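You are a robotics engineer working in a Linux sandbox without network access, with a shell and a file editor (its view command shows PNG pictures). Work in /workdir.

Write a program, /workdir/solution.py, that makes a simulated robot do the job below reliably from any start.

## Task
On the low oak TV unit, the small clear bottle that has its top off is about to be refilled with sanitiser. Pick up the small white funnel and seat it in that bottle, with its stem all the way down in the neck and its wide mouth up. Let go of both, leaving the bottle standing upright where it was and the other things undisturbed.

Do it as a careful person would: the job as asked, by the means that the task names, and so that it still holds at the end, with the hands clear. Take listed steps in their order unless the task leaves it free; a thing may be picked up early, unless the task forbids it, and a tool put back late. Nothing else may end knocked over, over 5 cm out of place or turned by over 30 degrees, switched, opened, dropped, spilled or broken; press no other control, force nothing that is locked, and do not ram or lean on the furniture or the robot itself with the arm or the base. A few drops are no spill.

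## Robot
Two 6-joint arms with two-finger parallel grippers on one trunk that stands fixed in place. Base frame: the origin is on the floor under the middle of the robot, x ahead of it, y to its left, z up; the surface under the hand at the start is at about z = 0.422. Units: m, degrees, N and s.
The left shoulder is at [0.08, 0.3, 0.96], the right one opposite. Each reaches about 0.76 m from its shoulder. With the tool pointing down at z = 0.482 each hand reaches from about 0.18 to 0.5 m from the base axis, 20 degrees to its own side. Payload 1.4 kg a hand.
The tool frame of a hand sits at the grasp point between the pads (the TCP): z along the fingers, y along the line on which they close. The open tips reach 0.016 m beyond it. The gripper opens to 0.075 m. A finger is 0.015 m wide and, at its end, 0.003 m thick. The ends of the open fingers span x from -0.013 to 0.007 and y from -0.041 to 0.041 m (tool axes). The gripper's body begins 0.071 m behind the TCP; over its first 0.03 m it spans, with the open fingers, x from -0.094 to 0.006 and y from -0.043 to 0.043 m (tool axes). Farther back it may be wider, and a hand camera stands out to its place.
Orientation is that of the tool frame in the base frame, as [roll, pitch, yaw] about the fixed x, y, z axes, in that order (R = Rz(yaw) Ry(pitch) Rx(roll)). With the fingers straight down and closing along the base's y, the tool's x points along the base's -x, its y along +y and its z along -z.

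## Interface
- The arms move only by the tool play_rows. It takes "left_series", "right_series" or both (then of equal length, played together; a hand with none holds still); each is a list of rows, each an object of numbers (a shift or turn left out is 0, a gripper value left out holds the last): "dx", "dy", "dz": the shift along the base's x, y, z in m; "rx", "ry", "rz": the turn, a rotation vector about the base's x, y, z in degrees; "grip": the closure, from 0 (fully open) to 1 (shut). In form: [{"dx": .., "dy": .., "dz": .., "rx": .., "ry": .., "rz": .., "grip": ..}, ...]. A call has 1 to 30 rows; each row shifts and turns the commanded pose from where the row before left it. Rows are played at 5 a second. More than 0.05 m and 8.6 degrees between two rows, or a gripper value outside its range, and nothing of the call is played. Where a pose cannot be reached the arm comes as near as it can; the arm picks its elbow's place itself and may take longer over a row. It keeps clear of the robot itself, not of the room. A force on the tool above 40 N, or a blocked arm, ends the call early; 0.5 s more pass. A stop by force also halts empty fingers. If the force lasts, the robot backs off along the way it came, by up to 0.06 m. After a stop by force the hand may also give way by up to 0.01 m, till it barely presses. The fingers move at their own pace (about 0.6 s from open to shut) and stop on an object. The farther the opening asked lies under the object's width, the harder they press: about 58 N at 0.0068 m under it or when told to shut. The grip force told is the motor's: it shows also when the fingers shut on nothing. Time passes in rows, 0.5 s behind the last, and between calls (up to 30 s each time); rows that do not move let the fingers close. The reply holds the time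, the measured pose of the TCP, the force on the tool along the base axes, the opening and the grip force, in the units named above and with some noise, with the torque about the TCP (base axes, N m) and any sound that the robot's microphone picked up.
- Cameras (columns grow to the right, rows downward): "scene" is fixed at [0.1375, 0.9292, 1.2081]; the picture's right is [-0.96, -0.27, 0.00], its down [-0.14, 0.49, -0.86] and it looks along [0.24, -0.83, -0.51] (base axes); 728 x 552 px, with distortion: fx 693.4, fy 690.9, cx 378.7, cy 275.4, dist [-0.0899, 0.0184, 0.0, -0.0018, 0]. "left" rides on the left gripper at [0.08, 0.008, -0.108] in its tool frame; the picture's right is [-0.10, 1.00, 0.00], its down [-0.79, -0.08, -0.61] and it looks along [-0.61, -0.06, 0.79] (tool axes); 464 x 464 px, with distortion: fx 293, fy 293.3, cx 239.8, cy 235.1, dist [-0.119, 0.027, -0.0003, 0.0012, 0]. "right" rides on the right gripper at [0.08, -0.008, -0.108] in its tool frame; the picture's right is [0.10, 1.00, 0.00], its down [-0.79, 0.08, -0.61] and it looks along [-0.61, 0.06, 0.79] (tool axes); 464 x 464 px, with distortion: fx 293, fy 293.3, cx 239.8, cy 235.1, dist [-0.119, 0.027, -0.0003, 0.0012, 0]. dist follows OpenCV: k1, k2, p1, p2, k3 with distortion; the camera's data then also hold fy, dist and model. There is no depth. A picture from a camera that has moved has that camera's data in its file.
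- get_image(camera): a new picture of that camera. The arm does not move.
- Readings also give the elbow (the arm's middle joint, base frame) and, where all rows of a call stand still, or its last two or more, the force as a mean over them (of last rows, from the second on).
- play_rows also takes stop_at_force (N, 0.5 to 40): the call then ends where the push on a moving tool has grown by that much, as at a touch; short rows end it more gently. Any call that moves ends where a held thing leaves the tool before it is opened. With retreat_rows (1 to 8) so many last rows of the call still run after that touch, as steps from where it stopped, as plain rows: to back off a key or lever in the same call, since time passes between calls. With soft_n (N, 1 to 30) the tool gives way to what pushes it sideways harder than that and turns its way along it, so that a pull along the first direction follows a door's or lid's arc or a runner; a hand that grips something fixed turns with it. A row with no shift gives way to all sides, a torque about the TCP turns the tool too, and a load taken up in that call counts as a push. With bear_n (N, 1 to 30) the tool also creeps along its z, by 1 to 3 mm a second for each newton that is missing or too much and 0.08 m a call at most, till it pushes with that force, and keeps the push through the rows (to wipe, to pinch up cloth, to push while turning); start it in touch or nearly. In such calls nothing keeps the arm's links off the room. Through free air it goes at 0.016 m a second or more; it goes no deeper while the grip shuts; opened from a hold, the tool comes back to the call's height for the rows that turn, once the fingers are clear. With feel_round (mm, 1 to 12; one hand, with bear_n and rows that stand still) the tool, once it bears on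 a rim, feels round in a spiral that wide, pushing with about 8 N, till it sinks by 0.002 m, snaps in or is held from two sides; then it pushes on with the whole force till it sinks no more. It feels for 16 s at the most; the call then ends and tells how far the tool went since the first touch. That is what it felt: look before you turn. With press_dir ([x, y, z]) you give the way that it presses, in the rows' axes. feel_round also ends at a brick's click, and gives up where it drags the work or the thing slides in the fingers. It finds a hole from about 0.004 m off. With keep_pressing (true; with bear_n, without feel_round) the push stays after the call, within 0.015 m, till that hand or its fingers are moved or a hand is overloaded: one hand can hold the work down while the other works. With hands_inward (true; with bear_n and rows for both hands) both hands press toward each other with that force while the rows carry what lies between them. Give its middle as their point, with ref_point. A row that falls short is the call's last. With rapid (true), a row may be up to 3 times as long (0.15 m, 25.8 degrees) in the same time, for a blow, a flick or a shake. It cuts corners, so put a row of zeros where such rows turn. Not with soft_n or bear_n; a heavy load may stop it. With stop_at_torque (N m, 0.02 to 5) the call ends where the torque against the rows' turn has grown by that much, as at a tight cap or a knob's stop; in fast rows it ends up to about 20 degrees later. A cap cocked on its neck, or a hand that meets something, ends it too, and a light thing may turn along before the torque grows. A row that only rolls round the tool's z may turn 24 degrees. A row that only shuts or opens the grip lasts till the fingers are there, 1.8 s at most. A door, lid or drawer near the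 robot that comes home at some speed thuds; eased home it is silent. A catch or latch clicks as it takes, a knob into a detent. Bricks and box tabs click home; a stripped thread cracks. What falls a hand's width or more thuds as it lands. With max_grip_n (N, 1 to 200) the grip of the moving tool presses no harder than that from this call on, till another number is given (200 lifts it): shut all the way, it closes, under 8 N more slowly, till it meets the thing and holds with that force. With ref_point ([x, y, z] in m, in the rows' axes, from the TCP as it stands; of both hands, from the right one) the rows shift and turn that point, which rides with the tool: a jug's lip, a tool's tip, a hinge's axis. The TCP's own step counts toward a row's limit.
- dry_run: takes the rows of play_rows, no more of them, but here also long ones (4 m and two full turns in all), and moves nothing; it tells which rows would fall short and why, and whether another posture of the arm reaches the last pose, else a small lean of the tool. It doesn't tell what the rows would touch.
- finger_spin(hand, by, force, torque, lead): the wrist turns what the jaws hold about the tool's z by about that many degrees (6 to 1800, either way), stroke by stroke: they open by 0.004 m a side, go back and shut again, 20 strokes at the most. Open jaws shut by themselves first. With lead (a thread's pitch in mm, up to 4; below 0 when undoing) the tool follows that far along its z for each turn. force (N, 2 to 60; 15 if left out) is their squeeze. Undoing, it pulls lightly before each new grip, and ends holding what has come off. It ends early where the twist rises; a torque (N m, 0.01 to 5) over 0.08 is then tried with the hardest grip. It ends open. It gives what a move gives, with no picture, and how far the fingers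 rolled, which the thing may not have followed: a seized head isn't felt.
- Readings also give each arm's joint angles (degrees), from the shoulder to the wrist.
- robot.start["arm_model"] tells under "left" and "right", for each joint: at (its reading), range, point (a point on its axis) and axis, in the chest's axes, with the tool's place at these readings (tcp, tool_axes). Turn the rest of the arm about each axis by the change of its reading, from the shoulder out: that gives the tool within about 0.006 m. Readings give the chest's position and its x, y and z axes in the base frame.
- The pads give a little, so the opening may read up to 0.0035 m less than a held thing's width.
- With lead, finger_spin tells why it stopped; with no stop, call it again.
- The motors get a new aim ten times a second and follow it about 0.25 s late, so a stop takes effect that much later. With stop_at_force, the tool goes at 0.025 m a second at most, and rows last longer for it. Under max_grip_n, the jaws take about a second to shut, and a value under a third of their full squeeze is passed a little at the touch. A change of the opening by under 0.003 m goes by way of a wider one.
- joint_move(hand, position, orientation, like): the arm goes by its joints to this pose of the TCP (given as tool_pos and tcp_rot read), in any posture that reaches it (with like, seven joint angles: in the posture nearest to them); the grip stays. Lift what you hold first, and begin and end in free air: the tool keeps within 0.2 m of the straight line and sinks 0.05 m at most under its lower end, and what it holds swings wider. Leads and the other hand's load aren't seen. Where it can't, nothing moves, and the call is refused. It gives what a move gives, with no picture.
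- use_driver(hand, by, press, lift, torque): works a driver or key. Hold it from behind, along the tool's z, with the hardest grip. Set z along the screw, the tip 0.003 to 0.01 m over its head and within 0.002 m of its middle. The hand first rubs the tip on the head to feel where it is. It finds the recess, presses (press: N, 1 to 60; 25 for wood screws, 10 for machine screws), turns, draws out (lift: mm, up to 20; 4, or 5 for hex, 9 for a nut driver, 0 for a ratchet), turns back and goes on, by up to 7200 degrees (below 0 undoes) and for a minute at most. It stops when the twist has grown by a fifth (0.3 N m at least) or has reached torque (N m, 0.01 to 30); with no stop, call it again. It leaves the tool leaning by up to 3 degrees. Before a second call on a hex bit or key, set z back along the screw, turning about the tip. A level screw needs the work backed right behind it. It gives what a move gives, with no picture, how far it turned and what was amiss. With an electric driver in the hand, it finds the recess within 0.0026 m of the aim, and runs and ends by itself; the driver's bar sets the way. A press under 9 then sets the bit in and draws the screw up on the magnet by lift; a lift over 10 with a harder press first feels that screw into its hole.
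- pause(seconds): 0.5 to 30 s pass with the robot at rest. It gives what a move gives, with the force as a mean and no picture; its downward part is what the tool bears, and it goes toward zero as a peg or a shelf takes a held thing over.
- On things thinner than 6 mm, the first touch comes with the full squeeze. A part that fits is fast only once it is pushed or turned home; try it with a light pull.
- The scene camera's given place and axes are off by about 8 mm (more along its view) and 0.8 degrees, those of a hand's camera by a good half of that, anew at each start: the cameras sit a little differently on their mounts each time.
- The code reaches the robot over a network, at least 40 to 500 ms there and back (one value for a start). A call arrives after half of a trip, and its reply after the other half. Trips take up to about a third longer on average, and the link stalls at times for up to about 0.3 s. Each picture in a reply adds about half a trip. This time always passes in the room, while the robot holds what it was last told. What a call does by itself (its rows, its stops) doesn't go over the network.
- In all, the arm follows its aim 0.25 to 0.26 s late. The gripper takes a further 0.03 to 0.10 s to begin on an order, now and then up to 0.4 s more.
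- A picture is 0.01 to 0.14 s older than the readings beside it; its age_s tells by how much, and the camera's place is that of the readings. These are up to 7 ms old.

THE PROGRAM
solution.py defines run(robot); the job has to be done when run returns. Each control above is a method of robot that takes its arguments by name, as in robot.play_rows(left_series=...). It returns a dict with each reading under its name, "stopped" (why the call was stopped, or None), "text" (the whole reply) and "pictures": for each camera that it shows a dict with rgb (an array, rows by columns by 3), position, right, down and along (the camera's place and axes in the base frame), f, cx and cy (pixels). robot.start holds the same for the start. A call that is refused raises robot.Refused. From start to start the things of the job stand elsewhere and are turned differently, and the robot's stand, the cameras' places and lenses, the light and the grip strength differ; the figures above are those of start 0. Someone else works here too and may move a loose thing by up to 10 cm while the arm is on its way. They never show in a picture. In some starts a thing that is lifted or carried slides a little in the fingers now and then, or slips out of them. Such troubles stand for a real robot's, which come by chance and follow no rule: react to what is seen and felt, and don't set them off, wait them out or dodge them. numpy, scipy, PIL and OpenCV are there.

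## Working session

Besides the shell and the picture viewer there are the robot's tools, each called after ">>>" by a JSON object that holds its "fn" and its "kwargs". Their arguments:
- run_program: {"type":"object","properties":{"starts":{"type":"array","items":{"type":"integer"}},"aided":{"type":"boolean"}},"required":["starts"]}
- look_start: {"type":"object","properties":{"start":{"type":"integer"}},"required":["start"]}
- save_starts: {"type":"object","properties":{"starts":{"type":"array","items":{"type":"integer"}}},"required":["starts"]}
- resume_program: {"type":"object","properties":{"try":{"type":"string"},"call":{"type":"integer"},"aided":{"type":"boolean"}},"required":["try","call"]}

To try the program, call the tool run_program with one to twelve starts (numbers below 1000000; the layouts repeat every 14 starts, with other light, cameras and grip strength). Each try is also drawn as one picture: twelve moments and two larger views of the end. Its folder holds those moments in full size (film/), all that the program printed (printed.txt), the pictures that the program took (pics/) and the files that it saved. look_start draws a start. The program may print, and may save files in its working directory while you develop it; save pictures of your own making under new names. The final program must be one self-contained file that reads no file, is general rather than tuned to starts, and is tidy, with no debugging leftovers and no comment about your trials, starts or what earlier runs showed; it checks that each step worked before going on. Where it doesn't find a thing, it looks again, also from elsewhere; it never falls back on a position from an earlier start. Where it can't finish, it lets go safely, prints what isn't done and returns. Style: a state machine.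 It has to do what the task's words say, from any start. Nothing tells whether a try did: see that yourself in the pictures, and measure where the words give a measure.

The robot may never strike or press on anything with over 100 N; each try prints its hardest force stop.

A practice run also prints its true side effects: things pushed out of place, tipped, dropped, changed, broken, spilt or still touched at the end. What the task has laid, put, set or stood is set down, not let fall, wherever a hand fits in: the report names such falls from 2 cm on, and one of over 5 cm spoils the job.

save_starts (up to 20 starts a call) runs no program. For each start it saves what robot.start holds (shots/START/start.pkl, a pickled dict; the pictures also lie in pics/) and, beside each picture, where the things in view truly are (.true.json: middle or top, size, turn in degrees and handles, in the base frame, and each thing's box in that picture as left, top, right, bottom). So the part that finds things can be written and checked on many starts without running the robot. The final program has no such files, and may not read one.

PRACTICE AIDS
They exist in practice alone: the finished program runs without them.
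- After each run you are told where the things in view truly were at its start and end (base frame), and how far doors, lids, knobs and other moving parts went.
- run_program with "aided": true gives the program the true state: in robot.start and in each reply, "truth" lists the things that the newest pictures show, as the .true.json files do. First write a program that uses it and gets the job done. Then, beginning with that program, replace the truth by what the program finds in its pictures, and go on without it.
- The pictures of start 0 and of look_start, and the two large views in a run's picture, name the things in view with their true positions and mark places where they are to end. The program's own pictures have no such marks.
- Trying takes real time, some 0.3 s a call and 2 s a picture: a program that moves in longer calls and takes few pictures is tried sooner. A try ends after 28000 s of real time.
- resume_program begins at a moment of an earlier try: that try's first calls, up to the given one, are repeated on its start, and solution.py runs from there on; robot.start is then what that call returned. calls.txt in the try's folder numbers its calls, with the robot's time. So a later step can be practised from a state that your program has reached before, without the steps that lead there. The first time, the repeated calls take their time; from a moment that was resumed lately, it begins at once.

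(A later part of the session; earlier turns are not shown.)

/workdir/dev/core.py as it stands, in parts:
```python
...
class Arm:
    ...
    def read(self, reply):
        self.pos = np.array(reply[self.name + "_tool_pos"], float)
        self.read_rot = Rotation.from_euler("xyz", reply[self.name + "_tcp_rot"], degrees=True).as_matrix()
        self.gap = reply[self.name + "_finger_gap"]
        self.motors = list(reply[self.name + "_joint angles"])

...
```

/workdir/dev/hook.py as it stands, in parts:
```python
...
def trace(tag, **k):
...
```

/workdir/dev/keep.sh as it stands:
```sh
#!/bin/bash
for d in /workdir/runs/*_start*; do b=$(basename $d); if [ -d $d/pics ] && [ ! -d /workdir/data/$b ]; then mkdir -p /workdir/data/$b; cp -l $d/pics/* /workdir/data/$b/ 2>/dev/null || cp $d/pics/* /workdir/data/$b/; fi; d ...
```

```bash
cd /workdir; cat src/a_head.py src/d_arm.py
```

```text
"""Seat the small white funnel in the open clear bottle on the TV unit.

The table is surveyed from both hands and the fixed camera. A planner picks a hand and a grip (across
the rim, on the wall or on the stem), with stops on the table where no grip serves both ends; a funnel
at the edge of reach is first tugged or raked nearer. Funnel, bottle and fingers are located by fitting
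their outlines to the pictures, and the last centimetres of each move are steered by the hand's own camera.
`Job` is the state machine. Lengths are in metres.
"""
from collections import namedtuple

import cv2
import numpy as np
from scipy.spatial.transform import Rotation

UP = np.array([0.0, 0.0, 1.0])
LEVEL = np.array([1.0, 1.0, 0.0])
TABLE_Z = 0.422
TABLE_DEPTH = 0.37  # from its front edge to the wall
TABLE_AREA = ((0.20, -0.42), (0.80, 0.40))  # the part of the room that is searched
FUNNEL_HEIGHT, FUNNEL_RADIUS = 0.0475, 0.024
BOTTLE_HEIGHT = 0.091
SEAT = 0.0255  # height of a seated funnel's rim over the neck
OPEN_GAP = 0.075

Pose = namedtuple("Pose", "pos axis")  # middle of a round thing's mouth, and the way it faces


# ---------------------------------------------------------------- geometry

def unit(v):
    return v / np.maximum(np.linalg.norm(v, axis=-1, keepdims=True), 1e-12)


def length(v):
    return np.linalg.norm(v, axis=-1)


def dot(a, b):
    return np.sum(a * b, axis=-1)


def turn(vector):
    return Rotation.from_rotvec(vector).as_matrix()


def turn_onto(a, b):
    """The smallest rotation vector that takes direction a to direction b."""
    cross = np.cross(a, b)
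    return unit(cross) * np.arctan2(length(cross), a @ b)


def degrees_between(a, b):
    return np.degrees(length(turn_onto(a, b)))


def bearing(angle):
    return np.stack([np.cos(angle), np.sin(angle), np.zeros_like(angle)], -1)


def frame_along(axis):
    """Axes whose z is the given one and whose y is level."""
    y = np.cross(UP, axis)
    y = unit(y) if length(y) > 1e-6 else np.array([0.0, 1.0, 0.0])
    return np.column_stack([np.cross(y, axis), y, axis])


def at_height(pos, z):
    return pos * LEVEL + UP * z


def lattice(*axes):
    return np.stack(np.meshgrid(*axes, indexing="ij"), -1).reshape(-1, len(axes))


def along_lines(corners, count):
    """Evenly spread points on a chain of lines, and the chain's direction at each."""
    corners = np.asarray(corners, float)
    sides = np.diff(corners, axis=0)
    shares = (np.arange(count) + 0.5) / count
    points = corners[:-1, None] + sides[:, None] * shares[:, None]
    return points.reshape(-1, corners.shape[1]), np.repeat(unit(sides), count, axis=0)


# ---------------------------------------------------------------- the arms

CLOSING_FORCE, HOLDING_FORCE = 6, 12
ROW_TIME = 0.2
BEND_PER_METRE = 3.5  # radians; keeps a stretched arm from whipping its elbow

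# One finger in the tool frame, in mm, with y counted outward from its pad.
FINGER_EDGES = (
    [(-4.2, 0, 15), (-9.7, 0, 9), (-16.9, 0, 0), (-23, 0, -9), (-29.2, 0, -19), (-35.2, 0, -28)],
    [(7, 4.5, 13), (7, 6, 5), (7, 7.5, -5), (7, 10.7, -15), (7, 15, -25), (7, 19.1, -35)],
)
FINGER_HULL = np.array([(7, 0, 16), (-5, 0, 16), (7, 4, 15), (7, 0, -62), (7, 28, -62), (-55, 0, -62)]) / 1000
FINGER_FRAME = np.vstack([FINGER_HULL[:3] * 1000] + [along_lines(chain, 4)[0] for chain in (
    [(7, 0, -62), (7, 0, 16), (-5, 0, 16), (-35, 0, -28), (-60, 0, -50), (-94, 0, -60), (-94, 20, -60),
     (-40, 35, -62), (7, 35, -62), (7, 17, -30), (7, 4, 15)],
    [(-40, 35, -62), (-20, 12, -20)])]) / 1000
# Balls (x, y, z, radius) round the gripper's body, its shaft, and the camera on its stalk.
HAND_BALLS = np.array(
    [(x, y, -86, 17) for x in (-8, -43, -80) for y in (-30, 0, 30)]
    + [(-43, 0, z, 31) for z in (-120, -150, -180)]
    + [(x, 0, -126, 9) for x in (0, 20, 40, 60)] + [(86, 0, -116, 24)]) / 1000


def both_fingers(points, gap):
    moved = points + np.multiply.outer(gap, [[0, 0.5, 0]])
    return np.stack([moved, moved * [1, -1, 1]], -3)


class Stopped(Exception):
    """A move was refused or ended early by the robot."""


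class Arm:
    """One arm: its kinematics, and moves that allow for the friction in its joints.

    Joint angles here are: bearing, upper arm from the vertical, elbow's bend, wrist's bend,
    wrist's side bend and roll. Tool axes are the true ones, which differ from those read by `skew`.
    """

    LAG = np.radians([0.17, 0.8, 0.33, 0.45, 0.3, 0.35])  # a joint stops this far short of its aim
    MOST_LEAD = np.radians([0.5, 2.0, 1.5, 1.5, 1.0, 1.0])  # and is never aimed farther ahead than this
    RESERVE = np.radians([4.5, 1.2, 4.5, 4.5, 4.5, 4.5])  # plans keep this far from each joint's limits
    NIMBLENESS = np.array([0.0, 0.0, 0.15, 1.0, 1.0, 0.0])  # how much each is used for the smallest moves

    def __init__(self, robot, name):
        self.robot, self.name = robot, name
        model = robot.start["arm_model"][name]
        moving = [0, 1, 3, 4, 5, 6]
        chest = np.array(robot.start["chest position"])
        points, tcp = np.array(model["point"])[moving] + chest, np.array(model["tcp"]) + chest
        tool = Rotation.from_matrix(np.array(model["tool_axes"]).T).as_matrix()
        wrist = points[5] + tool[:, 2] * ((points[4] - points[5]) @ tool[:, 2])
        self.base = at_height(points[0], points[1, 2])
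        self.links = length(np.diff([self.base, *points[1:4], wrist], axis=0))
        self.wrist = (wrist - tcp) @ tool
        self.skew = np.eye(3)
        at = self.solve(tcp, tool)[0]
        signs = np.sign(dot(self.chain(at)[3], np.array(model["axis"])[moving]))
        spans = np.radians(np.array(model["range"]) - np.array(model["at"])[:, None])[moving]
        self.limits = np.sort(at[:, None] + signs[:, None] * spans).T
        self.mount = None  # how far the camera sits from its given place, in the tool frame
        self.finger_views = []
        self.table_error = 0.0  # how much too high its readings put the table
        self.read(robot.start)
        self.aim, self.aim_known = self.joints, False
        view = View(robot.start["pictures"][name])
        self.camera_pos, self.camera_axes = (view.pos - self.pos) @ self.read_rot, self.read_rot.T @ view.axes

    def read(self, reply):
        self.pos = np.array(reply[self.name + "_tool_pos"], float)
        self.read_rot = Rotation.from_euler("xyz", reply[self.name + "_tcp_rot"], degrees=True).as_matrix()
        self.gap = reply[self.name + "_finger_gap"]
        self.motors = list(reply[self.name + "_joint angles"])

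    @property
    def rot(self):
        return self.read_rot @ self.skew

    @property
    def joints(self):
        return self.solve(self.pos, self.rot)[0]

    @property
    def spare(self):
        return self.solve(self.pos, self.rot)[1]

    def to_tool(self, pose):
        return Pose((pose.pos - self.pos) @ self.rot, pose.axis @ self.rot)

    def from_tool(self, pose):
        return Pose(self.pos + self.rot @ pose.pos, self.rot @ pose.axis)

    def solve(self, pos, rot):
        """Joint angles for tool poses, and the reach that is left at each."""
        rot = rot @ self.skew.T
        wrist = pos + rot @ self.wrist - self.base
        around = np.arctan2(wrist[..., 1], wrist[..., 0])
        ahead, side = bearing(around), bearing(around + np.pi / 2)
        z = rot[..., 2]
        pitch = np.arctan2(dot(z, ahead), z[..., 2]) % (2 * np.pi)
        side_bend = np.arcsin(np.clip(dot(z, side), -1, 1))
        level_y = unit(side - z * dot(z, side)[..., None])
        roll = np.arctan2(dot(np.cross(level_y, rot[..., 1]), z), dot(level_y, rot[..., 1]))
        offset, upper, fore, last = self.links
        out = dot(wrist, ahead) - offset - last * np.sin(pitch)
        rise = wrist[..., 2] - last * np.cos(pitch)
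        span = np.hypot(out, rise)
        elbow = np.arccos(np.clip((span ** 2 - upper ** 2 - fore ** 2) / (2 * upper * fore), -1, 1))
        shoulder = np.arctan2(out, rise) - np.arctan2(fore * np.sin(elbow), upper + fore * np.cos(elbow))
        joints = np.stack([around, shoulder, elbow, pitch - shoulder - elbow, side_bend, roll], -1)
        return joints, upper + fore - span

    def chain(self, joints):
        """Tool position and axes as they would be read, then the joints' places and axes."""
        around, shoulder, elbow, bend, side_bend, roll = np.moveaxis(joints, -1, 0)[..., None]
        ahead, side = bearing(around[..., 0]), bearing(around[..., 0] + np.pi / 2)
        places = [self.base + 0 * ahead]
        for link, pitch in zip(self.links, (np.pi / 2, shoulder, shoulder + elbow, shoulder + elbow + bend)):
            way = ahead * np.sin(pitch) + UP * np.cos(pitch)
            places.append(places[-1] + link * way)
        z = way * np.cos(side_bend) + side * np.sin(side_bend)
        level_y = side * np.cos(side_bend) - way * np.sin(side_bend)
        y = level_y * np.cos(roll) + np.cross(z, level_y) * np.sin(roll)
        rot = np.stack([np.cross(y, z), y, z], -1)
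        axes = [UP + 0 * ahead, side, side, side, np.cross(way, side), z]
        return places[-1] - rot @ self.wrist, rot, np.stack(places + places[-1:], -2), np.stack(axes, -2)

    def can_take(self, joints, spare, with_reserve=False):
        least, margins = (0.004, self.RESERVE) if with_reserve else (-0.002, self.RESERVE / 4)
        toward_chest = joints[..., 1] / 2 - joints[..., 0] * np.sign(self.base[1])
        in_range = np.all((joints > self.limits[0] + margins) & (joints < self.limits[1] - margins), -1)
        return (spare > least) & in_range & (toward_chest < np.radians(104) - margins[0])

    def levers(self, joints, point):
        """How a point in the tool frame moves for each radian of each joint, and how the tool turns."""
        pos, rot, places, axes = self.chain(joints)
        return np.cross(axes, pos + rot @ self.skew @ point - places), axes

    def balls(self, joints, gap, held=None):
        """Centres and radii of balls that cover the fingers, the hand, a held funnel and the forearm."""
        pos, rot, places, axes = self.chain(joints)
        fingers = both_fingers(FINGER_FRAME, gap + np.zeros(len(pos))).reshape(len(pos), -1, 3)
        solid = np.vstack([HAND_BALLS] + ([np.r_[held.pos - 0.018 * held.axis, 0.03]] if held else []))
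        hand = [pos[:, None] + part @ np.swapaxes(rot @ self.skew, 1, 2) for part in (fingers, solid[:, :3])]
        elbow, bend, wrist = (places[:, k] for k in (2, 3, 4))
        motor = wrist - 0.058 * axes[:, 4]
        links = [motor, (motor + bend) / 2] + [bend + (elbow - bend) * share for share in (0, 0.2, 0.4, 0.6)]
        radii = np.r_[np.zeros(fingers.shape[1]), solid[:, 3], np.full(len(links), 0.045)]
        return np.concatenate(hand + [np.stack(links, 1)], 1), radii

    def line(self, pos, rot, start=None):
        """Joint angles along a straight move, and whether the arm can make it."""
        start_pos, start_rot = start or (self.pos, self.rot)
        shares = np.linspace(0, 1, 9)[:, None]
        rots = turn(shares * Rotation.from_matrix(rot @ start_rot.T).as_rotvec()) @ start_rot
        joints, spare = self.solve(start_pos + shares * (pos - start_pos), rots)
        return joints, self.can_take(joints, spare)[1:].all()

    def play(self, rows, **options):
        for first in range(0, len(rows), 30):
            try:
                reply = self.robot.play_rows(**{self.name + "_series": rows[first:first + 30]}, **options)
            except self.robot.Refused as refusal:
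                self.aim, self.aim_known = self.joints, False
                raise Stopped(str(refusal)) from refusal
            self.read(reply)
            if reply["stopped"] or "out of reach" in reply["text"]:
                self.aim, self.aim_known = self.joints, False
                raise Stopped(reply["stopped"] or "out of reach")

    def settle_aim(self):
        """Command the pose that the hand has, in free air; only then is it known exactly what the motors aim at."""
        joints, angles = self.joints, Rotation.from_matrix(self.read_rot).as_euler("xyz", degrees=True)
        try:
            self.read(self.robot.joint_move(hand=self.name, position=self.pos.tolist(),
                                            orientation=angles.tolist(), like=self.motors))
        except self.robot.Refused:
            return
        self.aim, self.aim_known = joints, True

    def follow(self, path, speed, creeping=False):
        """Move along a path of joint angles, aiming each joint ahead by what it will lag.

        When creeping, each joint is instead aimed on from its last aim, so that one that has stuck comes loose.
        """
        path = np.vstack([self.joints, path])
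        pos, rot = self.chain(path)[:2]
        turned = Rotation.from_matrix(rot[1:] @ np.swapaxes(rot[:-1], -1, -2)).magnitude()
        bent = np.abs(np.diff(path[:, 1:4], axis=0)).max(axis=1)
        spans = [length(np.diff(pos, axis=0)) / speed, turned / np.radians(25), bent / (BEND_PER_METRE * speed)]
        times = np.r_[0, np.cumsum(np.max(spans, axis=0))]
        moments = np.linspace(0, times[-1], 2 + int(times[-1] / ROW_TIME))
        steps = np.column_stack([np.interp(moments, times, angles) for angles in path.T])
        aims, lead = [self.aim], self.aim - self.joints
        kept = np.clip(lead, -self.MOST_LEAD, self.MOST_LEAD)
        least, most = (np.minimum(kept, 0), np.maximum(kept, 0)) if creeping else (-self.LAG, self.LAG)
        for before, after in zip(steps, steps[1:]):
            lead = np.clip(lead + 6 * (after - before), least, most)
            aims.append(np.clip(after + lead, self.limits[0] + 0.003, self.limits[1] - 0.003))
        pos, rot = self.chain(np.array(aims))[:2]
        turns = Rotation.from_matrix(rot[1:] @ np.swapaxes(rot[:-1], -1, -2)).as_rotvec(degrees=True)
        rows = [dict(zip(("dx", "dy", "dz", "rx", "ry", "rz"), row))
                for row in np.hstack([np.diff(pos, axis=0), turns]).tolist()]
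        self.aim = aims[-1]
        self.play(rows + [{"dx": 0.0}] * 2)
        trace("follow", move=self.chain(path[-1])[0] - self.chain(path[0])[0], miss=self.pos - self.chain(path[-1])[0], jm=np.degrees(self.joints - path[-1]) / 1000, lag=np.degrees(self.aim - self.joints) / 1000)

    def move(self, pos, rot, speed=0.04):
        path, possible = self.line(pos, rot)
        if possible:
            self.follow(path, speed)
        return possible

    def shift(self, by, point=np.zeros(3), speed=0.04):
        """Move a point of the tool frame straight. Near full stretch the tool tilts a little to spare the elbow."""
        path = [self.joints]
        for _ in range(12):
            levers, axes = self.levers(path[-1], point)
            shares = np.linalg.solve(np.eye(6) + 10 * axes @ axes.T, levers)
            path.append(path[-1] + shares @ np.linalg.solve(levers.T @ shares, by / 12))
        possible = self.can_take(path[-1], 0)
        if possible:
            self.follow(path, speed)
        return possible

    def creep(self, point, by, ways, drop=0.0):
        """Move such a point slightly along two ways, and lower it along its arc round the shoulder."""
        levers = self.levers(self.joints, point)[0]
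        shares = self.NIMBLENESS[:, None] * (levers @ ways)
        change = shares @ np.linalg.solve(ways.T @ levers.T @ shares + 4e-4 * np.eye(2), by @ ways)
        change[1] = -drop / levers[1, 2]
        self.follow(self.joints + change, 0.03, creeping=True)

    def trim(self, point, target, ways, tolerance):
        """Creep till such a point is at the target, along two ways."""
        for _ in range(6):
            miss = target - self.pos - self.rot @ point
            if length(miss @ ways) < tolerance:
                break
            self.creep(point, 0.8 * miss, ways)

    def bears_down(self):
        """Whether the shoulder is aimed farther down than its friction explains."""
        return (self.aim - self.joints)[1] > 1.2 * self.LAG[1]

    def set_fingers(self, gap):
        self.play([{"grip": 1 - gap / OPEN_GAP}] + [{"dx": 0.0}] * 3, max_grip_n=CLOSING_FORCE)

    def shut(self):
        self.set_fingers(0.0)
        self.play([{"dx": 0.0}] * 3)
        self.play([{"grip": 1.0}] + [{"dx": 0.0}] * 3, max_grip_n=HOLDING_FORCE)

    def holds_something(self):
        self.play([{"grip": 1.0}] + [{"dx": 0.0}] * 5)
        return self.gap > 0.0006

    def look(self):
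        """A picture from this hand, with the camera put where it truly is and the hand blanked."""
        view = View(self.robot.get_image(camera=self.name)["pictures"][self.name])
        self.read_rot = view.axes @ self.camera_axes.T
        self.pos = view.pos - self.read_rot @ self.camera_pos
        view.pos, view.axes = self.camera_pos, self.camera_axes
        if self.gap > 0.06 and len(self.finger_views) < 4:
            self.finger_views.append(finger_scores(view, self.gap))
            scores = np.sum(self.finger_views, axis=0)
            self.mount = MOUNT_SHIFTS[scores > scores.max() - 0.01 * len(self.finger_views)].mean(axis=0)
        view.pos = view.pos + self.mount
        for finger in both_fingers(FINGER_HULL, self.gap):
            view.blank(finger)
        view.blank(lattice([0.007, -0.06], [-0.075, 0.075], [-0.062, -0.1]))
        view.pos, view.axes = self.pos + self.rot @ view.pos, self.rot @ view.axes
        return view

    def level(self, view, seen, true=UP):
        """Correct the tool's axes and the view by a seen direction whose true one is known."""
        fix = turn(turn_onto(seen, true)) if degrees_between(seen, true) < 10 else np.eye(3)
        self.skew = self.read_rot.T @ fix @ self.rot
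        view.pos, view.axes = self.pos + fix @ (view.pos - self.pos), fix @ view.axes
        return lambda pose: Pose(self.pos + fix @ (pose.pos - self.pos), fix @ pose.axis)


MOUNT_SHIFTS = lattice(np.arange(-10, 10.1, 1), np.arange(-8, 8.1, 0.5), np.arange(-13, 13.1, 1)) / 1000


def finger_scores(view, gap):
    """How well the fingers' edges fit a picture, given in the tool frame, for each shift of the camera."""
    brightness = view.rgb.mean(axis=2)
    scores = 0
    for edge, outward in zip(FINGER_EDGES, (-1, 1)):
        for points, side in zip(both_fingers(along_lines(edge, 2)[0] / 1000, gap), (1, -1)):
            pixels = view.project(points - MOUNT_SHIFTS[:, None])
            across = unit(view.project(points + [0, 0.001 * side * outward, 0]) - view.project(points))
            inner, outer = sample(view.rgb, pixels - across), sample(view.rgb, pixels + across)
            dark = (sample(brightness, pixels - 4 * across) < 90) & (sample(view.wood, pixels - 4 * across) < 0.5)
            contrast = length(outer - inner)
            scores += (dark * contrast / (contrast + 25)).mean(axis=1) / 4
    return scores - 0.01 * dot(MOUNT_SHIFTS, MOUNT_SHIFTS) / 0.006 ** 2
```

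```bash
cd /workdir; cat dev/sum.sh dev/ent.sh; bash dev/ent.sh runs/051_start2010 | head -120
```

```text
#!/bin/bash
# one line of states per try
bash /workdir/dev/keep.sh
for d in /workdir/runs/$1_start*; do echo -n "$(basename $d): "; grep -E "^==|^  plan|Error|stopped|cpu" $d/trace.txt | sed -E "s/^== ([a-z_]+) call ([0-9]+).*/\1/; s/^  plan \('(.)[a-z]*', '(.)', '[^']*', '[^']*', (-?[0-9]+), '\[[^ ]* [^ ]* (...).*/(\1\2\3>\4)/; s/^  plan None/(none)/" | tr '\n' ' '; grep "^==" $d/trace.txt | tail -1 | grep -o "t=[0-9]*"; done
#!/bin/bash
sed -n '/== align/,$p' /workdir/runs/$1/trace.txt | grep -E "^==|neck|enter miss|range|track F|  plan" | sed -E 's/  #([0-9]+) track F ([0-9.]+) .*(TF.*) TB\[(.*)/#\1 \3 B[\4/; s/^== ([a-z]+).*/== \1/; s/neck depth/d/; s/enter miss/em/; s/ height.*//' | tr '\n' ' ' | sed 's/#/\n#/g; s/  */ /g' | cut -c1-150; echo
sed: can't read /workdir/runs/runs/051_start2010/trace.txt: No such file or directory
```

```bash
cd /workdir; bash dev/ent.sh 051_start2010 | head -80; bash dev/sum.sh 051
```

```text
== align 
#108 TF[555, -94, 562] t1 B[556, -91] t0 d -26.8 miss [-2.9 -3.3 26.8] tilt 0.8 
#110 TF[556, -91, 547] t1 B[556, -91] t0 d -11.7 miss [-0.9 -0.1 11.7] tilt 0.2 == enter em [8.5 0.1] 
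#112 TF[563, -90, 542] t0 B[556, -91] t0 d -7.0 miss [6.3 1.2 7.1] tilt 0.2 em [-0.1 -0.2] 
#114 TF[561, -90, 540] t0 B[556, -91] t0 d -5.2 miss [4.1 1.4 5.2] tilt 0.1 em [0.4 0.5] 
#116 TF[557, -91, 535] t1 B[556, -91] t0 d -0.4 miss [-0.2 0.6 0.4] tilt 0.5 em [0.6 0.6] 
#118 TF[556, -91, 535] t1 B[556, -91] t0 d -0.2 miss [-1.2 0.6 0.2] tilt 0.5 em [1.1 0.8] 
#120 TF[553, -91, 530] t1 B[555, -91] t2 d 3.8 miss [-2.7 -0.0 -0.1] tilt 2.5 == insert 
#122 TF[558, -90, 521] t0 B[557, -91] t0 d 13.0 miss [-0.8 0.8 0.0] tilt 0.4 
#124 TF[561, -90, 516] t2 B[559, -90] t3 d 16.7 miss [-3.7 0.6 0.1] tilt 3.4 
#126 TF[565, -88, 516] t2 B[562, -90] t4 d 16.7 miss [-3.8 0.3 0.2] tilt 5.1 
#130 TF[562, -88, 515] t4 B[561, -89] t1 d 17.8 miss [-1.8 0.8 -0.1] tilt 5.4 == withdraw 
#138 TF[552, -89, 544] t5 B[561, -89] t0 d -11.3 miss [-9.5 1.3 11.3] tilt 5.9 == align 
#140 TF[562, -92, 563] t1 B[561, -89] t0 d -28.8 miss [-0.2 -3.3 28.8] tilt 0.6 
#142 TF[562, -89, 548] t0 B[561, -89] t0 d -15.0 miss [-0.2 -0.4 15.0] tilt 0.2 == enter em [10.1 -0.3] 
#144 TF[570, -87, 541] t1 B[561, -89] t0 d -6.8 miss [8.0 1.5 6.9] tilt 1.1 em [-1.5 -0.4] 
#146 TF[568, -88, 539] t0 B[561, -89] t0 d -4.6 miss [5.6 1.0 4.6] tilt 0.5 em [-1.2 -0.3] 
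#148 TF[566, -88, 538] t0 B[561, -89] t0 d -4.6 miss [3.7 0.6 4.7] tilt 0.3 em [0.4 -0.2] 
#150 TF[565, -88, 538] t0 B[561, -89] t0 d -4.0 miss [3.4 0.7 4.0] tilt 0.2 em [0.2 -0.1] 
#152 TF[564, -88, 536] t0 B[561, -88] t0 d -2.6 miss [2.1 0.7 2.6] tilt 0.7 em [0.2 0.2] 
#154 TF[566, -87, 537] t1 B[562, -88] t2 d -1.9 miss [2.3 0.7 1.9] tilt 3.2 em [-0.4 0.2] 
#156 TF[566, -86, 537] t4 B[563, -87] t3 d -1.4 miss [3.2 0.4 1.3] tilt 7.4 == withdraw 
#158 TF[559, -87, 544] t3 B[561, -88] t0 d -10.2 miss [-1.3 2.3 10.2] tilt 4.1 == align 
#160 TF[562, -89, 568] t1 B[561, -88] t0 d -33.9 miss [-0.0 -0.1 33.9] tilt 0.2 
#162 TF[561, -89, 547] t1 B[561, -88] t0 d -14.9 miss [-1.9 -0.9 14.9] tilt 0.3 == enter em [12.5 0.2] 
#164 TF[570, -87, 539] t1 B[561, -88] t0 d -5.9 miss [8.2 1.5 5.9] tilt 1.1 em [-1.3 0.3] 
#166 TF[567, -87, 537] t0 B[561, -88] t0 d -4.0 miss [5.2 1.0 4.0] tilt 0.9 em [-0.2 0.5] 
#168 TF[566, -87, 537] t1 B[561, -88] t0 d -3.1 miss [4.1 1.0 3.1] tilt 0.8 em [0.0 0.7] 
#170 TF[566, -87, 536] t0 B[562, -88] t0 d -3.1 miss [3.8 0.9 3.1] tilt 1.0 em [0.3 0.7] 
#172 TF[568, -87, 536] t1 B[562, -88] t1 d -2.5 miss [4.7 0.9 2.4] tilt 3.3 em [-0.8 0.4] 
#174 TF[567, -85, 537] t4 B[563, -87] t2 d -3.2 miss [4.1 1.0 3.1] tilt 6.7 em [0.1 0.6] 
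#176 TF[567, -84, 537] t6 B[563, -86] t3 d -3.6 miss [3.8 1.4 3.5] tilt 9.6 == withdraw 
#178 TF[555, -87, 538] t2 B[556, -89] t7 d 4.1 miss [3.0 5.2 0.5] tilt 2.5 == enter em [-6.4 3.7] == withdraw 
#180 TF[550, -89, 553] t1 B[561, -88] t0 d -13.8 miss [-16.4 -0.8 14.7] tilt 3.1 == enter em [22.0 3.0] 
#182 TF[570, -88, 546] t1 B[561, -88] t0 d -9.4 miss [10.9 -0.3 9.5] tilt 2.6 em [-1.9 -2.8] 
#184 TF[567, -89, 543] t1 B[561, -88] t0 d -9.2 miss [5.7 -1.3 9.2] tilt 1.4 em [2.1 -2.5] 
#186 TF[570, -87, 544] t1 B[561, -88] t0 d -9.8 miss [10.0 0.6 9.9] tilt 2.6 em [-1.1 -1.7] 
#188 TF[568, -86, 544] t1 B[561, -88] t0 d -10.5 miss [7.5 1.7 10.5] tilt 1.9 em [1.0 0.0] 
#190 TF[571, -86, 543] t1 B[561, -88] t0 d -9.8 miss [9.7 2.4 9.9] tilt 2.4 em [-1.2 0.2] 
#192 TF[567, -87, 541] t1 B[561, -88] t0 d -8.4 miss [5.2 1.4 8.4] tilt 1.3 em [1.5 0.2] 
#194 TF[571, -86, 542] t1 B[561, -88] t0 d -8.7 miss [10.1 2.4 8.8] tilt 2.5 em [-2.1 0.1] 
#196 TF[568, -87, 541] t1 B[561, -88] t0 d -7.6 miss [5.9 1.5 7.6] tilt 1.3 em [0.5 0.1] 
#198 TF[565, -87, 537] t0 B[561, -88] t0 d -4.6 miss [2.9 0.8 4.6] tilt 0.9 em [1.0 0.1] 
#200 TF[567, -87, 537] t1 B[561, -88] t0 d -3.9 miss [5.4 1.3 4.0] tilt 1.9 em [-1.4 0.0] 
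#202 TF[566, -87, 537] t1 B[561, -88] t1 d -4.6 miss [4.9 1.1 4.7] tilt 0.9 em [-0.6 -0.0] 
#204 TF[566, -87, 537] t1 B[561, -88] t0 d -4.1 miss [5.0 1.1 4.2] tilt 1.4 em [-0.9 -0.1] 
#206 TF[567, -85, 537] t6 B[562, -87] t2 d -4.6 miss [4.3 1.3 4.5] tilt 8.5 == withdraw == rethink == recover == choose plan ('right', 'B', '[-1.0 20.
#213 TF[361, -92, 526] t1 B[561, -88] t0 == set 
#215 TF[365, -106, 480] t2 B[561, -88] t0 
#217 TF[364, -110, 455] t3 B[561, -88] t0 == survey == choose plan ('right', 'B', '[-0.8 -21.4 16.3]', '[-12.4 -45.4 -88.2]', 8, '[569.4 -83.8 538.5][
#239 TF[362, -111, 445] t0 B[561, -88] t0 
#241 TF[362, -111, 445] t0 B[561, -88] t0 
#243 TF[362, -111, 445] t0 B[561, -88] t0 
#245 TF[362, -111, 445] t0 B[561, -88] t0 == grip 
#249 TF[362, -111, 445] t0 B[561, -88] t0 
#256 TF[357, -113, 465] t3 B[561, -88] t0 == carry 
#259 TF[529, -89, 587] t4 B[561, -88] t0 == align 
#261 TF[560, -84, 565] t1 B[561, -88] t0 d -29.1 miss [-0.6 2.7 29.1] tilt 0.6 
#263 TF[555, -87, 546] t2 B[561, -88] t0 d -12.8 miss [-7.8 -3.4 12.8] tilt 1.5 == enter em [14.9 1.0] 
#265 TF[565, -81, 540] t1 B[561, -88] t0 d -5.0 miss [4.0 6.1 5.0] tilt 0.3 em [-1.7 3.2] 
#267 TF[560, -83, 539] t1 B[561, -88] t0 d -5.6 miss [-2.3 0.5 5.6] tilt 1.1 em [5.2 1.6] 
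#269 TF[568, -79, 542] t1 B[561, -88] t0 d -6.7 miss [7.1 7.7 6.7] tilt 0.8 em [-3.2 3.0] 
#271 TF[561, -83, 538] t1 B[561, -88] t0 d -2.8 miss [-0.4 3.0 2.8] tilt 0.2 em [1.1 2.8] 
#273 TF[567, -82, 544] t1 B[561, -88] t0 d -8.4 miss [6.3 4.9 8.5] tilt 1.3 em [-0.5 1.0] 
#275 TF[567, -83, 544] t1 B[561, -88] t0 d -8.6 miss [7.0 3.6 8.6] tilt 1.3 em [-0.4 -0.3] 
#277 TF[567, -84, 544] t1 B[561, -88] t0 d -7.8 miss [6.6 3.7 7.9] tilt 1.2 em [-0.6 -0.1] 
#279 TF[564, -85, 541] t1 B[561, -88] t0 d -5.6 miss [3.2 1.6 5.6] tilt 0.7 em [1.1 -0.2] 
#281 TF[566, -84, 542] t1 B[561, -88] t0 d -6.8 miss [5.2 2.5 6.8] tilt 1.1 em [0.1 -0.4] 
#283 TF[564, -85, 540] t1 B[561, -88] t0 d -4.6 miss [3.3 1.3 4.6] tilt 0.9 em [0.5 -0.5] 
#285 TF[562, -86, 537] t1 B[561, -88] t0 d -1.8 miss [1.6 0.4 1.8] tilt 0.8 em [0.2 -0.4] 
#287 TF[559, -88, 533] t1 B[561, -88] t0 d 2.7 miss [-1.5 -1.1 -0.0] tilt 0.5 em [-0.2 -0.2] 
#289 TF[555, -90, 527] t2 B[559, -89] t4 d 7.4 miss [-1.2 -1.7 -0.1] tilt 3.6 == insert 
#291 TF[557, -89, 520] t2 B[560, -88] t2 d 16.2 miss [-0.9 -0.9 -0.1] tilt 1.8 
#295 TF[560, -88, 515] t1 B[560, -88] t1 d 21.2 miss [0.5 -0.1 0.0] tilt 0.7 == check 
#300 TF[561, -88, 515] t1 B[561, -88] t0 == finish 

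051_start2002: survey choose (lA34>538) approach reach (lA34>538) recover survey choose (lA84>444) approach reach (lA84>444) grip carry set_down survey choose (lB48>538) approach reach (lB38>538) grip carry align enter insert check finish cpu 133 t=305
051_start2003: survey choose (lA42>538) approach reach (lA42>538) grip carry align enter insert check finish cpu 49 t=124
051_start2004: survey choose (lA38>469) approach reach (lA38>469) grip carry set_down survey choose (rA42>538) approach reach (rA42>538) grip carry align enter insert check finish cpu 110 t=264
051_start2005: survey choose (rA46>538) approach reach (rA42>538) grip carry align enter withdraw enter insert check finish cpu 55 t=144
051_start2006: survey choose (lA42>538) approach reach (lA38>538) grip carry align enter insert check finish cpu 49 t=118
051_start2007: survey choose (rA38>538) approach survey choose (rA114>444) approach reach (rA114>444) grip carry set_down survey choose (lB48>538) approach reach (lB48>538) grip choose (lB35>469) carry set_down survey choose (rB-2>538) approach reach (rB-2>538) grip carry choose (rB-2>469) carry set_down survey choose (rA42>538) approach reach (rA42>538) grip carry align enter insert check finish cpu 230 t=574
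051_start2008: survey choose (lA46>538) approach reach (lA46>538) grip carry align enter withdraw enter insert check finish cpu 51 t=143
051_start2009: survey choose (lB28>538) approach reach (lA46>538) grip carry align enter insert check finish cpu 51 t=143
051_start2010: survey choose (rA38>538) approach reach (rA38>538) recover survey choose (rA72>444) approach reach (rA72>444) grip carry set_down survey choose (rB-12>538) approach reach (rB-12>538) grip carry align enter insert withdraw align enter withdraw align enter withdraw enter withdraw enter withdraw rethink recover choose (rB-17>469) carry set_down survey choose (rB8>538) approach reach (rB8>538) grip carry align enter insert check finish cpu 248 t=634
051_start2011: survey choose (lA42>538) approach reach (lA42>538) grip carry align enter insert check finish cpu 48 t=110
051_start2012: survey choose (lB38>538) approach reach (lB38>538) recover survey choose (lT17>444) approach reach (lT17>444) grip rethink recover survey choose (none) survey choose (lT17>444) approach reach (none) choose (none) survey choose (lT17>444) approach reach (lT17>444) grip tug rethink recover survey choose (lB38>538) approach reach (lB38>538) grip carry align enter withdraw enter insert check finish cpu 430 t=755
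051_start2013: survey choose (rA46>538) approach reach (rA46>538) grip carry align enter insert check finish cpu 45 t=128
```

```bash
cd /workdir; sed -n '/== align/,$p' runs/051_start2010/trace.txt | sed -n '60,100p' | cut -c1-220; ls runs/*/trace.txt | wc -l; ls runs/*/trace.txt | sed 's/runs\/\([0-9]*\)_.*/\1/' | uniq -c | tr '\n' ' '; cat dev/hook.py
```

```text
  follow move [-0.7 -1.3 -1.2] miss [0.7 0.6 1.0] jm [-0.1 -0.0 0.0 -0.3 0.4 0.0] lag [0.1 0.9 0.4 1.8 -1.4 -0.3]
== withdraw call 136 t=334 right [533.8 -94.7 544.4] gap 5.0 held [-2.1 20.5 12.7]<yaw 56 tilt 155>
  follow move [0.4 -0.4 33.7] miss [-5.8 -1.4 -3.0] jm [-0.0 -0.1 1.2 -0.5 0.0 -0.2] lag [-0.1 -0.7 -0.9 0.9 0.3 -0.2]
  #138 track F 0.89 [549.5 -84.7 571.1][-4.6 -4.1] d[0.3 0.1 -0.1]  TF[552, -89, 544] t5 TB[561, -89] t0
  #138 track B 0.88 [562.5 -82.7 513.1][-0.0 -0.3] d[2.3 0.3 -0.5]  TF[552, -89, 544] t5 TB[561, -89] t0
  neck depth -11.3 miss [-9.5 1.3 11.3] tilt 5.9
== align call 138 t=336 right [528.5 -96.9 575.0] gap 5.0 held [-2.2 20.7 12.9]<yaw 49 tilt 157>
  follow move [13.4 2.2 21.9] miss [-1.8 -0.4 -0.5] jm [-0.0 -0.2 0.6 -0.3 0.0 -0.2] lag [0.2 1.0 -0.9 0.7 -0.3 -0.1]
  #140 track F 0.88 [560.3 -83.5 589.6][0.2 -0.2] d[-0.1 0.0 -0.1]  TF[562, -92, 563] t1 TB[561, -89] t0
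  #140 track B 0.95 [560.1 -80.0 513.7][-0.4 -0.4] d[-2.4 2.7 0.7]  TF[562, -92, 563] t1 TB[561, -89] t0
  neck depth -28.8 miss [-0.2 -3.3 28.8] tilt 0.6
  follow move [-0.4 3.3 -14.6] miss [0.3 0.0 -0.4] jm [-0.0 0.1 -0.0 -0.1 -0.0 0.2] lag [0.2 0.7 -0.3 -0.3 -0.3 0.1]
  #142 track F 0.91 [559.9 -80.7 574.6][-0.3 -0.5] d[-0.0 -0.0 -0.0]  TF[562, -89, 548] t0 TB[561, -89] t0
  #142 track B 0.94 [560.2 -79.9 512.5][-0.4 -0.4] d[0.1 0.1 -1.2]  TF[562, -89, 548] t0 TB[561, -89] t0
  neck depth -15.0 miss [-0.2 -0.4 15.0] tilt 0.2
== enter call 142 t=342 right [539.4 -92.5 580.7] gap 5.0 held [-2.2 20.6 13.0]<yaw 49 tilt 157>
  enter miss [10.1 -0.3] height 15.0
  follow move [6.2 2.1 -7.3] miss [1.0 0.5 -0.2] jm [0.1 -0.2 0.7 -1.2 -0.1 0.3] lag [0.1 1.0 -1.1 0.7 -0.2 0.1]
  #144 track F 0.90 [567.2 -78.5 567.4][-1.5 -0.7] d[0.0 -0.0 -0.0]  TF[570, -87, 541] t1 TB[561, -89] t0
  #144 track B 0.96 [560.0 -79.4 514.3][-0.4 -0.4] d[-0.2 0.5 1.7]  TF[570, -87, 541] t1 TB[561, -89] t0
  neck depth -6.8 miss [8.0 1.5 6.9] tilt 1.1
  enter miss [-1.5 -0.4] height 6.8
  follow move [-1.5 -0.1 -0.4] miss [-0.4 -0.2 -1.9] jm [0.0 0.2 -0.0 -0.3 -0.2 -0.0] lag [0.1 0.7 -0.6 0.8 0.2 0.1]
  #146 track F 0.90 [565.2 -79.2 565.4][-1.0 -0.5] d[-0.2 -0.0 0.3]  TF[568, -88, 539] t0 TB[561, -89] t0
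  #146 track B 0.97 [560.0 -79.8 513.9][-0.4 -0.5] d[-0.3 -0.4 0.4]  TF[568, -88, 539] t0 TB[561, -89] t0
  neck depth -4.6 miss [5.6 1.0 4.6] tilt 0.5
  enter miss [-1.2 -0.3] height 4.6
  follow move [-0.8 -0.0 0.1] miss [-0.7 0.3 -0.1] jm [0.1 0.0 -0.1 0.3 -0.1 0.0] lag [0.1 0.4 -0.2 0.4 0.2 0.0]
  #148 track F 0.92 [563.5 -79.6 565.0][-0.6 -0.4] d[0.1 0.0 -0.2]  TF[566, -88, 538] t0 TB[561, -89] t0
  #148 track B 0.97 [560.3 -79.8 513.0][-0.3 -0.4] d[0.2 -0.0 -0.7]  TF[566, -88, 538] t0 TB[561, -89] t0
  neck depth -4.6 miss [3.7 0.6 4.7] tilt 0.3
  enter miss [0.4 -0.2] height 4.6
  follow move [-2.5 -0.5 -3.6] miss [2.3 1.2 2.7] jm [0.1 -0.3 -0.1 -0.0 -0.2 0.1] lag [0.1 0.7 -0.2 0.0 0.2 0.0]
  #150 track F 0.91 [563.4 -79.2 564.0][-0.6 -0.4] d[0.1 0.0 -0.1]  TF[565, -88, 538] t0 TB[561, -89] t0
  #150 track B 0.96 [560.4 -79.5 512.7][-0.3 -0.4] d[0.2 0.3 -0.6]  TF[565, -88, 538] t0 TB[561, -89] t0
  neck depth -4.0 miss [3.4 0.7 4.0] tilt 0.2
  enter miss [0.2 -0.1] height 4.0
  follow move [-2.8 -0.6 -3.7] miss [1.3 0.4 2.0] jm [0.0 -0.3 0.1 0.0 -0.0 -0.1] lag [0.1 1.0 -0.2 -0.0 0.2 0.1]
  #152 track F 0.91 [562.1 -79.5 562.4][-0.8 -0.6] d[0.0 0.0 0.2]  TF[564, -88, 536] t0 TB[561, -88] t0
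  #152 track B 0.95 [560.6 -79.7 512.4][-0.2 -0.3] d[0.4 -0.2 -0.6]  TF[564, -88, 536] t0 TB[561, -88] t0
  neck depth -2.6 miss [2.1 0.7 2.6] tilt 0.7
146
      1 005       6 006       6 008       6 009       8 010       8 011       4 014       8 015       4 020      10 021       2 022       2 023       2 024       8 025      10 026      12 027       1 030       1 031       1 033       1 034       1 035      12 036      10 037       1 039       1 040       1 041       1 042       1 043       1 045       2 048       1 049       1 050      12 051 import pickle as _pk, time as _tm, traceback as _tb
_LOG = []; _TR = open("trace.txt", "w") if __name__ != "core" else None
_LAST = {}; _COUNT = {}; _MAX_SURVEYS = 10
def _f(v, k=1000): return "[" + " ".join("%.1f" % (x * k) for x in v) + "]"
def _p(p):
    if not p: return "None"
    if p.axis[2] > .9: return _f(p.pos) + _f(np.degrees(p.axis[:2]), 1)
    return _f(p.pos) + "<yaw %.0f tilt %.0f>" % (np.degrees(np.arctan2(p.axis[1], p.axis[0])), np.degrees(np.arccos(p.axis[2])))
def _say(*a):
    print(*a, file=_TR, flush=True)
def _truth():
    out = ""
    for t in _LAST.get("truth", []):
        if t["name"] == "small funnel": out += " TF%s t%s" % ([round(c * 1000) for c in t["centre"]], t["tilt"])
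        if t["name"] == "small white-topped spray bottle": out += " TB%s t%s" % ([round(c * 1000) for c in t["centre"][:2]], t["tilt"])
    return out
def trace(tag, **k):
    n = len(_LOG)
    if tag == "state":
        a = k["job"].arm
        _COUNT[k["name"]] = _COUNT.get(k["name"], 0) + 1
        if _COUNT.get("survey", 0) > _MAX_SURVEYS or _COUNT.get("align", 0) > 9: raise RuntimeError("dev abort")
        _say("== %s call %d t=%.0f %s %s gap %.1f held %s" % (k["name"], n, _LAST.get("clock", 0), a.name, _f(a.pos), a.gap * 1000, _p(k["job"].held)))
    elif tag in ("find_near", "track"):
        _say("  #%d %s %s %.2f %s d%s" % (n, tag, "F" if k["shape"] is FUNNEL else "B", k["agree"], _p(k["pose"]), _f(k["pose"].pos - k["expected"].pos) if k["pose"] else ""), _truth())
        _FITS.append((n, tag, "F" if k["shape"] is FUNNEL else "B", k["view"].pos, k["view"].axes, k["pose"] and tuple(k["pose"]), k["agree"], tuple(k["expected"]), np.packbits(k["view"].free > .5)))
    elif tag == "room":
        r = k["room"]
        _FITS.append((n, "room", "R", [(v.pos, v.axes, np.packbits(v.free > .5)) for v in k["views"]], None, None, 0, None))
        _say("  room F", _p(r.funnel), "B", _p(r.bottle), [_f(p.top) for p in r.posts], r.wall and (round(np.degrees(np.arctan2(r.wall[0][1], r.wall[0][0]))), round(r.wall[1], 3)), _truth())
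    elif tag == "plan":
        l = k["leg"]
        _say("  plan", l and (l.arm.name, "T" if l.manner == "tug" else "R" if l.manner == "rake" else "A" if l.grip.opening > .06 else "C" if l.grip.opening < .02 else "B" if l.grip.opening < .023 else "DEFG"[np.searchsorted([.03, .035, .04], l.grip.opening)], _f(l.grip.hold.pos), _f(l.grip.hold.axis, 100), round(np.degrees(np.arctan2(-l.grip.hold.axis[0], -l.grip.hold.axis[2]))), _p(l.target)))
    else:
        _say("  " + tag, *["%s %s" % (a, _p(b) if isinstance(b, Pose) else _f(b) if isinstance(b, np.ndarray) else b) for a, b in k.items()])
_FITS = []
class _Spy:
    def __init__(self, robot): self._r = robot; self.start = robot.start; self.Refused = robot.Refused
    def __getattr__(self, name):
        def call(**k):
            r = getattr(self._r, name)(**k)
            _LAST.update({a: r[a] for a in ("truth", "clock") if a in r})
            _LOG.append((name, k, _slim(r)))
            return r
        return call
def _slim(r):
    r = dict(r)
    r["pictures"] = {c: {a: b for a, b in p.items() if a != "rgb"} for c, p in (r.get("pictures") or {}).items()}
    return r
_run = run
def run(robot):
    t0 = _tm.process_time()
    try:
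        _run(_Spy(robot))
    except Exception:
        _say(_tb.format_exc()); print(_tb.format_exc()[-60:])
    finally:
        _say("cpu %.0f" % (_tm.process_time() - t0))
        _pk.dump(dict(start=_slim(robot.start), log=_LOG, fits=_FITS), open("log.pkl", "wb"))
```

```bash
cd /workdir; cat > dev/t_stall.py <<'E'
import re, glob, sys, numpy as np
num=lambda s:[float(x) for x in re.findall(r'-?\d+\.?\d*',s)]
rows=[]
errs=[]
for f in sorted(glob.glob('/workdir/runs/*/trace.txt')):
    if int(f.split('/')[-2][:3])<int(sys.argv[1]): continue
    L=open(f).read().split('\n')
    ents=[];cur=None;step=None
    for l in L:
        if l.startswith('=='):
            if cur is not None: cur['end']=l.split()[1]; ents.append(cur); cur=None
            if l.startswith('== enter'): cur=dict(steps=[],f=f.split('/')[-2],call=l.split()[3]); step=None
        elif cur is not None:
            if l.startswith('  enter'):
                step=dict(h=num(l.split('height')[1])[0],off=np.hypot(*num(l)[:2])); cur['steps'].append(step)
            elif l.startswith('  follow') and step:
                n=num(l); step['dz']=n[2]; step['lag']=n[13]
            elif 'track F' in l and 'TF' in l and step:
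                step['z']=num(l.split('TF')[1])[2]; step['bt']=num(l.split('TB')[1])[2] if 'TB' in l else 0
            elif l.startswith('  neck') and step:
                n=num(l); step['h2']=-n[0]; step['tilt']=n[-1]
    for e in ents:
        S=[s for s in e['steps'] if 'h2' in s and 'z' in s]
        for s in S:
            if s['z']>=539 and s['z']<546: errs.append(s['h2']-(s['z']-536.5))
        P=[s for s in S if s['dz']<-1.8 and s['h']<6]
        flag=[i for i in range(1,len(P)) if P[i-1]['h']-P[i]['h2']<1.6 and P[i]['h2']>1.5]
        if flag or e['end']!='insert':
            print(e['f'],e['call'],e['end'],' '.join('%s(%.1f>%.1f z%d l%.1f t%.0f)'%('*' if i in flag else '',s['h'],s['h2'],s['z'],s['lag'],s['tilt']) for i,s in enumerate(P)))
print(np.percentile(errs,[1,5,25,50,75,95,99]))
E
python3 dev/t_stall.py 36 | cut -c1-260
```

```text
036_start81 43 withdraw (5.7>0.7 z538 l0.7 t1) (0.7>-0.7 z536 l1.0 t1) (-0.7>-0.8 z536 l1.1 t2) (-0.8>0.9 z536 l1.4 t2)
036_start81 115 withdraw 
036_start81 121 withdraw (0.8>0.1 z537 l-0.8 t1)
036_start81 141 withdraw 
037_start1425 41 withdraw (5.4>0.5 z538 l0.8 t1) (0.5>-1.1 z536 l1.3 t2) (-1.1>-1.2 z536 l1.5 t2) (-1.2>-1.3 z536 l1.4 t3)
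037_start1467 47 withdraw (3.2>-0.3 z537 l1.3 t4) (-0.3>-0.4 z537 l1.3 t4) (-0.4>-0.4 z537 l1.3 t5)
037_start1467 61 withdraw (-0.0>-0.1 z537 l1.5 t3) (-0.1>-0.1 z537 l1.6 t3)
037_start1481 46 insert (5.9>2.3 z538 l1.2 t0) *(4.4>4.5 z541 l0.4 t1) *(4.5>3.9 z540 l0.7 t1) (3.9>2.8 z539 l0.9 t0) (2.8>-1.5 z535 l1.1 t0) (-1.5>-5.0 z531 l0.8 t3)
039_start114 207 withdraw (5.8>-0.5 z536 l0.7 t1) (-0.5>-0.4 z536 l1.0 t1) (-0.4>-0.4 z536 l1.3 t1)
048_start131 42 insert (3.7>3.6 z540 l0.5 t0) *(3.6>3.6 z539 l0.8 t1) (3.6>-0.8 z536 l0.8 t0) (-0.8>-4.2 z532 l0.9 t1)
048_start134 153 withdraw (3.9>-0.6 z536 l0.7 t1)
048_start134 165 withdraw (5.4>1.8 z539 l0.9 t1) (1.8>-3.5 z533 l0.8 t2)
048_start134 177 withdraw (0.6>-3.7 z533 l0.7 t3)
048_start134 193 withdraw (2.6>-0.5 z536 l1.0 t5)
048_start134 205 withdraw (3.0>0.2 z537 l0.7 t2) (0.2>-2.5 z534 l0.8 t5) (-2.5>-5.8 z531 l0.7 t6)
048_start134 260 withdraw (4.2>0.4 z537 l0.9 t1) (0.4>-1.8 z535 l1.0 t1) (-1.8>-7.0 z530 l0.9 t1)
049_start131 39 withdraw (5.8>5.4 z542 l0.9 t0) (5.4>1.4 z538 l0.6 t5)
049_start131 51 insert (4.0>5.1 z542 l0.6 t0) *(5.1>3.0 z540 l0.9 t0) (3.0>-1.3 z535 l1.0 t1) (-1.3>-6.0 z530 l0.9 t3)
050_start134 53 withdraw (-2.3>3.7 z540 l0.5 t1) (4.2>1.4 z537 l0.4 t1) (1.4>0.9 z537 l0.6 t2) (0.9>0.3 z537 l0.7 t3) (0.3>0.5 z536 l0.9 t3)
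051_start2003 41 insert (4.4>4.4 z541 l0.4 t1) (4.4>2.1 z538 l0.6 t1) (2.0>2.3 z539 l0.5 t1) *(2.3>2.7 z539 l0.9 t0) (2.7>-3.9 z532 l0.6 t3)
051_start2005 42 withdraw (4.2>1.2 z537 l0.7 t0) (1.2>1.0 z537 l0.9 t1) (1.0>0.7 z537 l1.0 t2)
051_start2008 38 withdraw (3.8>-0.3 z536 l0.8 t0) (-0.3>-1.5 z535 l1.0 t0) (-1.5>-5.2 z530 l0.8 t6)
051_start2010 142 withdraw (4.6>4.0 z538 l0.7 t0) (4.0>2.6 z536 l1.0 t1) (2.6>1.9 z537 l1.4 t3) (1.9>1.4 z537 l1.6 t7)
051_start2010 162 withdraw (4.0>3.1 z537 l1.4 t1) *(3.1>3.1 z536 l1.7 t1) *(3.1>2.5 z536 l2.0 t3) *(2.5>3.2 z537 l2.4 t7) *(3.2>3.6 z537 l2.3 t10)
051_start2010 178 withdraw 
051_start2010 180 withdraw (4.6>3.9 z537 l1.2 t2) *(4.6>4.1 z537 l0.9 t1) *(4.1>4.6 z537 l1.2 t8)
051_start2012 181 withdraw (2.3>2.8 z539 l0.3 t1) *(2.8>3.2 z540 l0.8 t1) *(3.2>3.6 z540 l0.9 t1) (3.6>-0.4 z536 l1.0 t1) (-0.4>-0.5 z536 l1.3 t1) (-0.5>-0.5 z536 l1.4 t4)
[-1.254 -0.8   -0.2    0.1    0.5    1.7    3.354]
```

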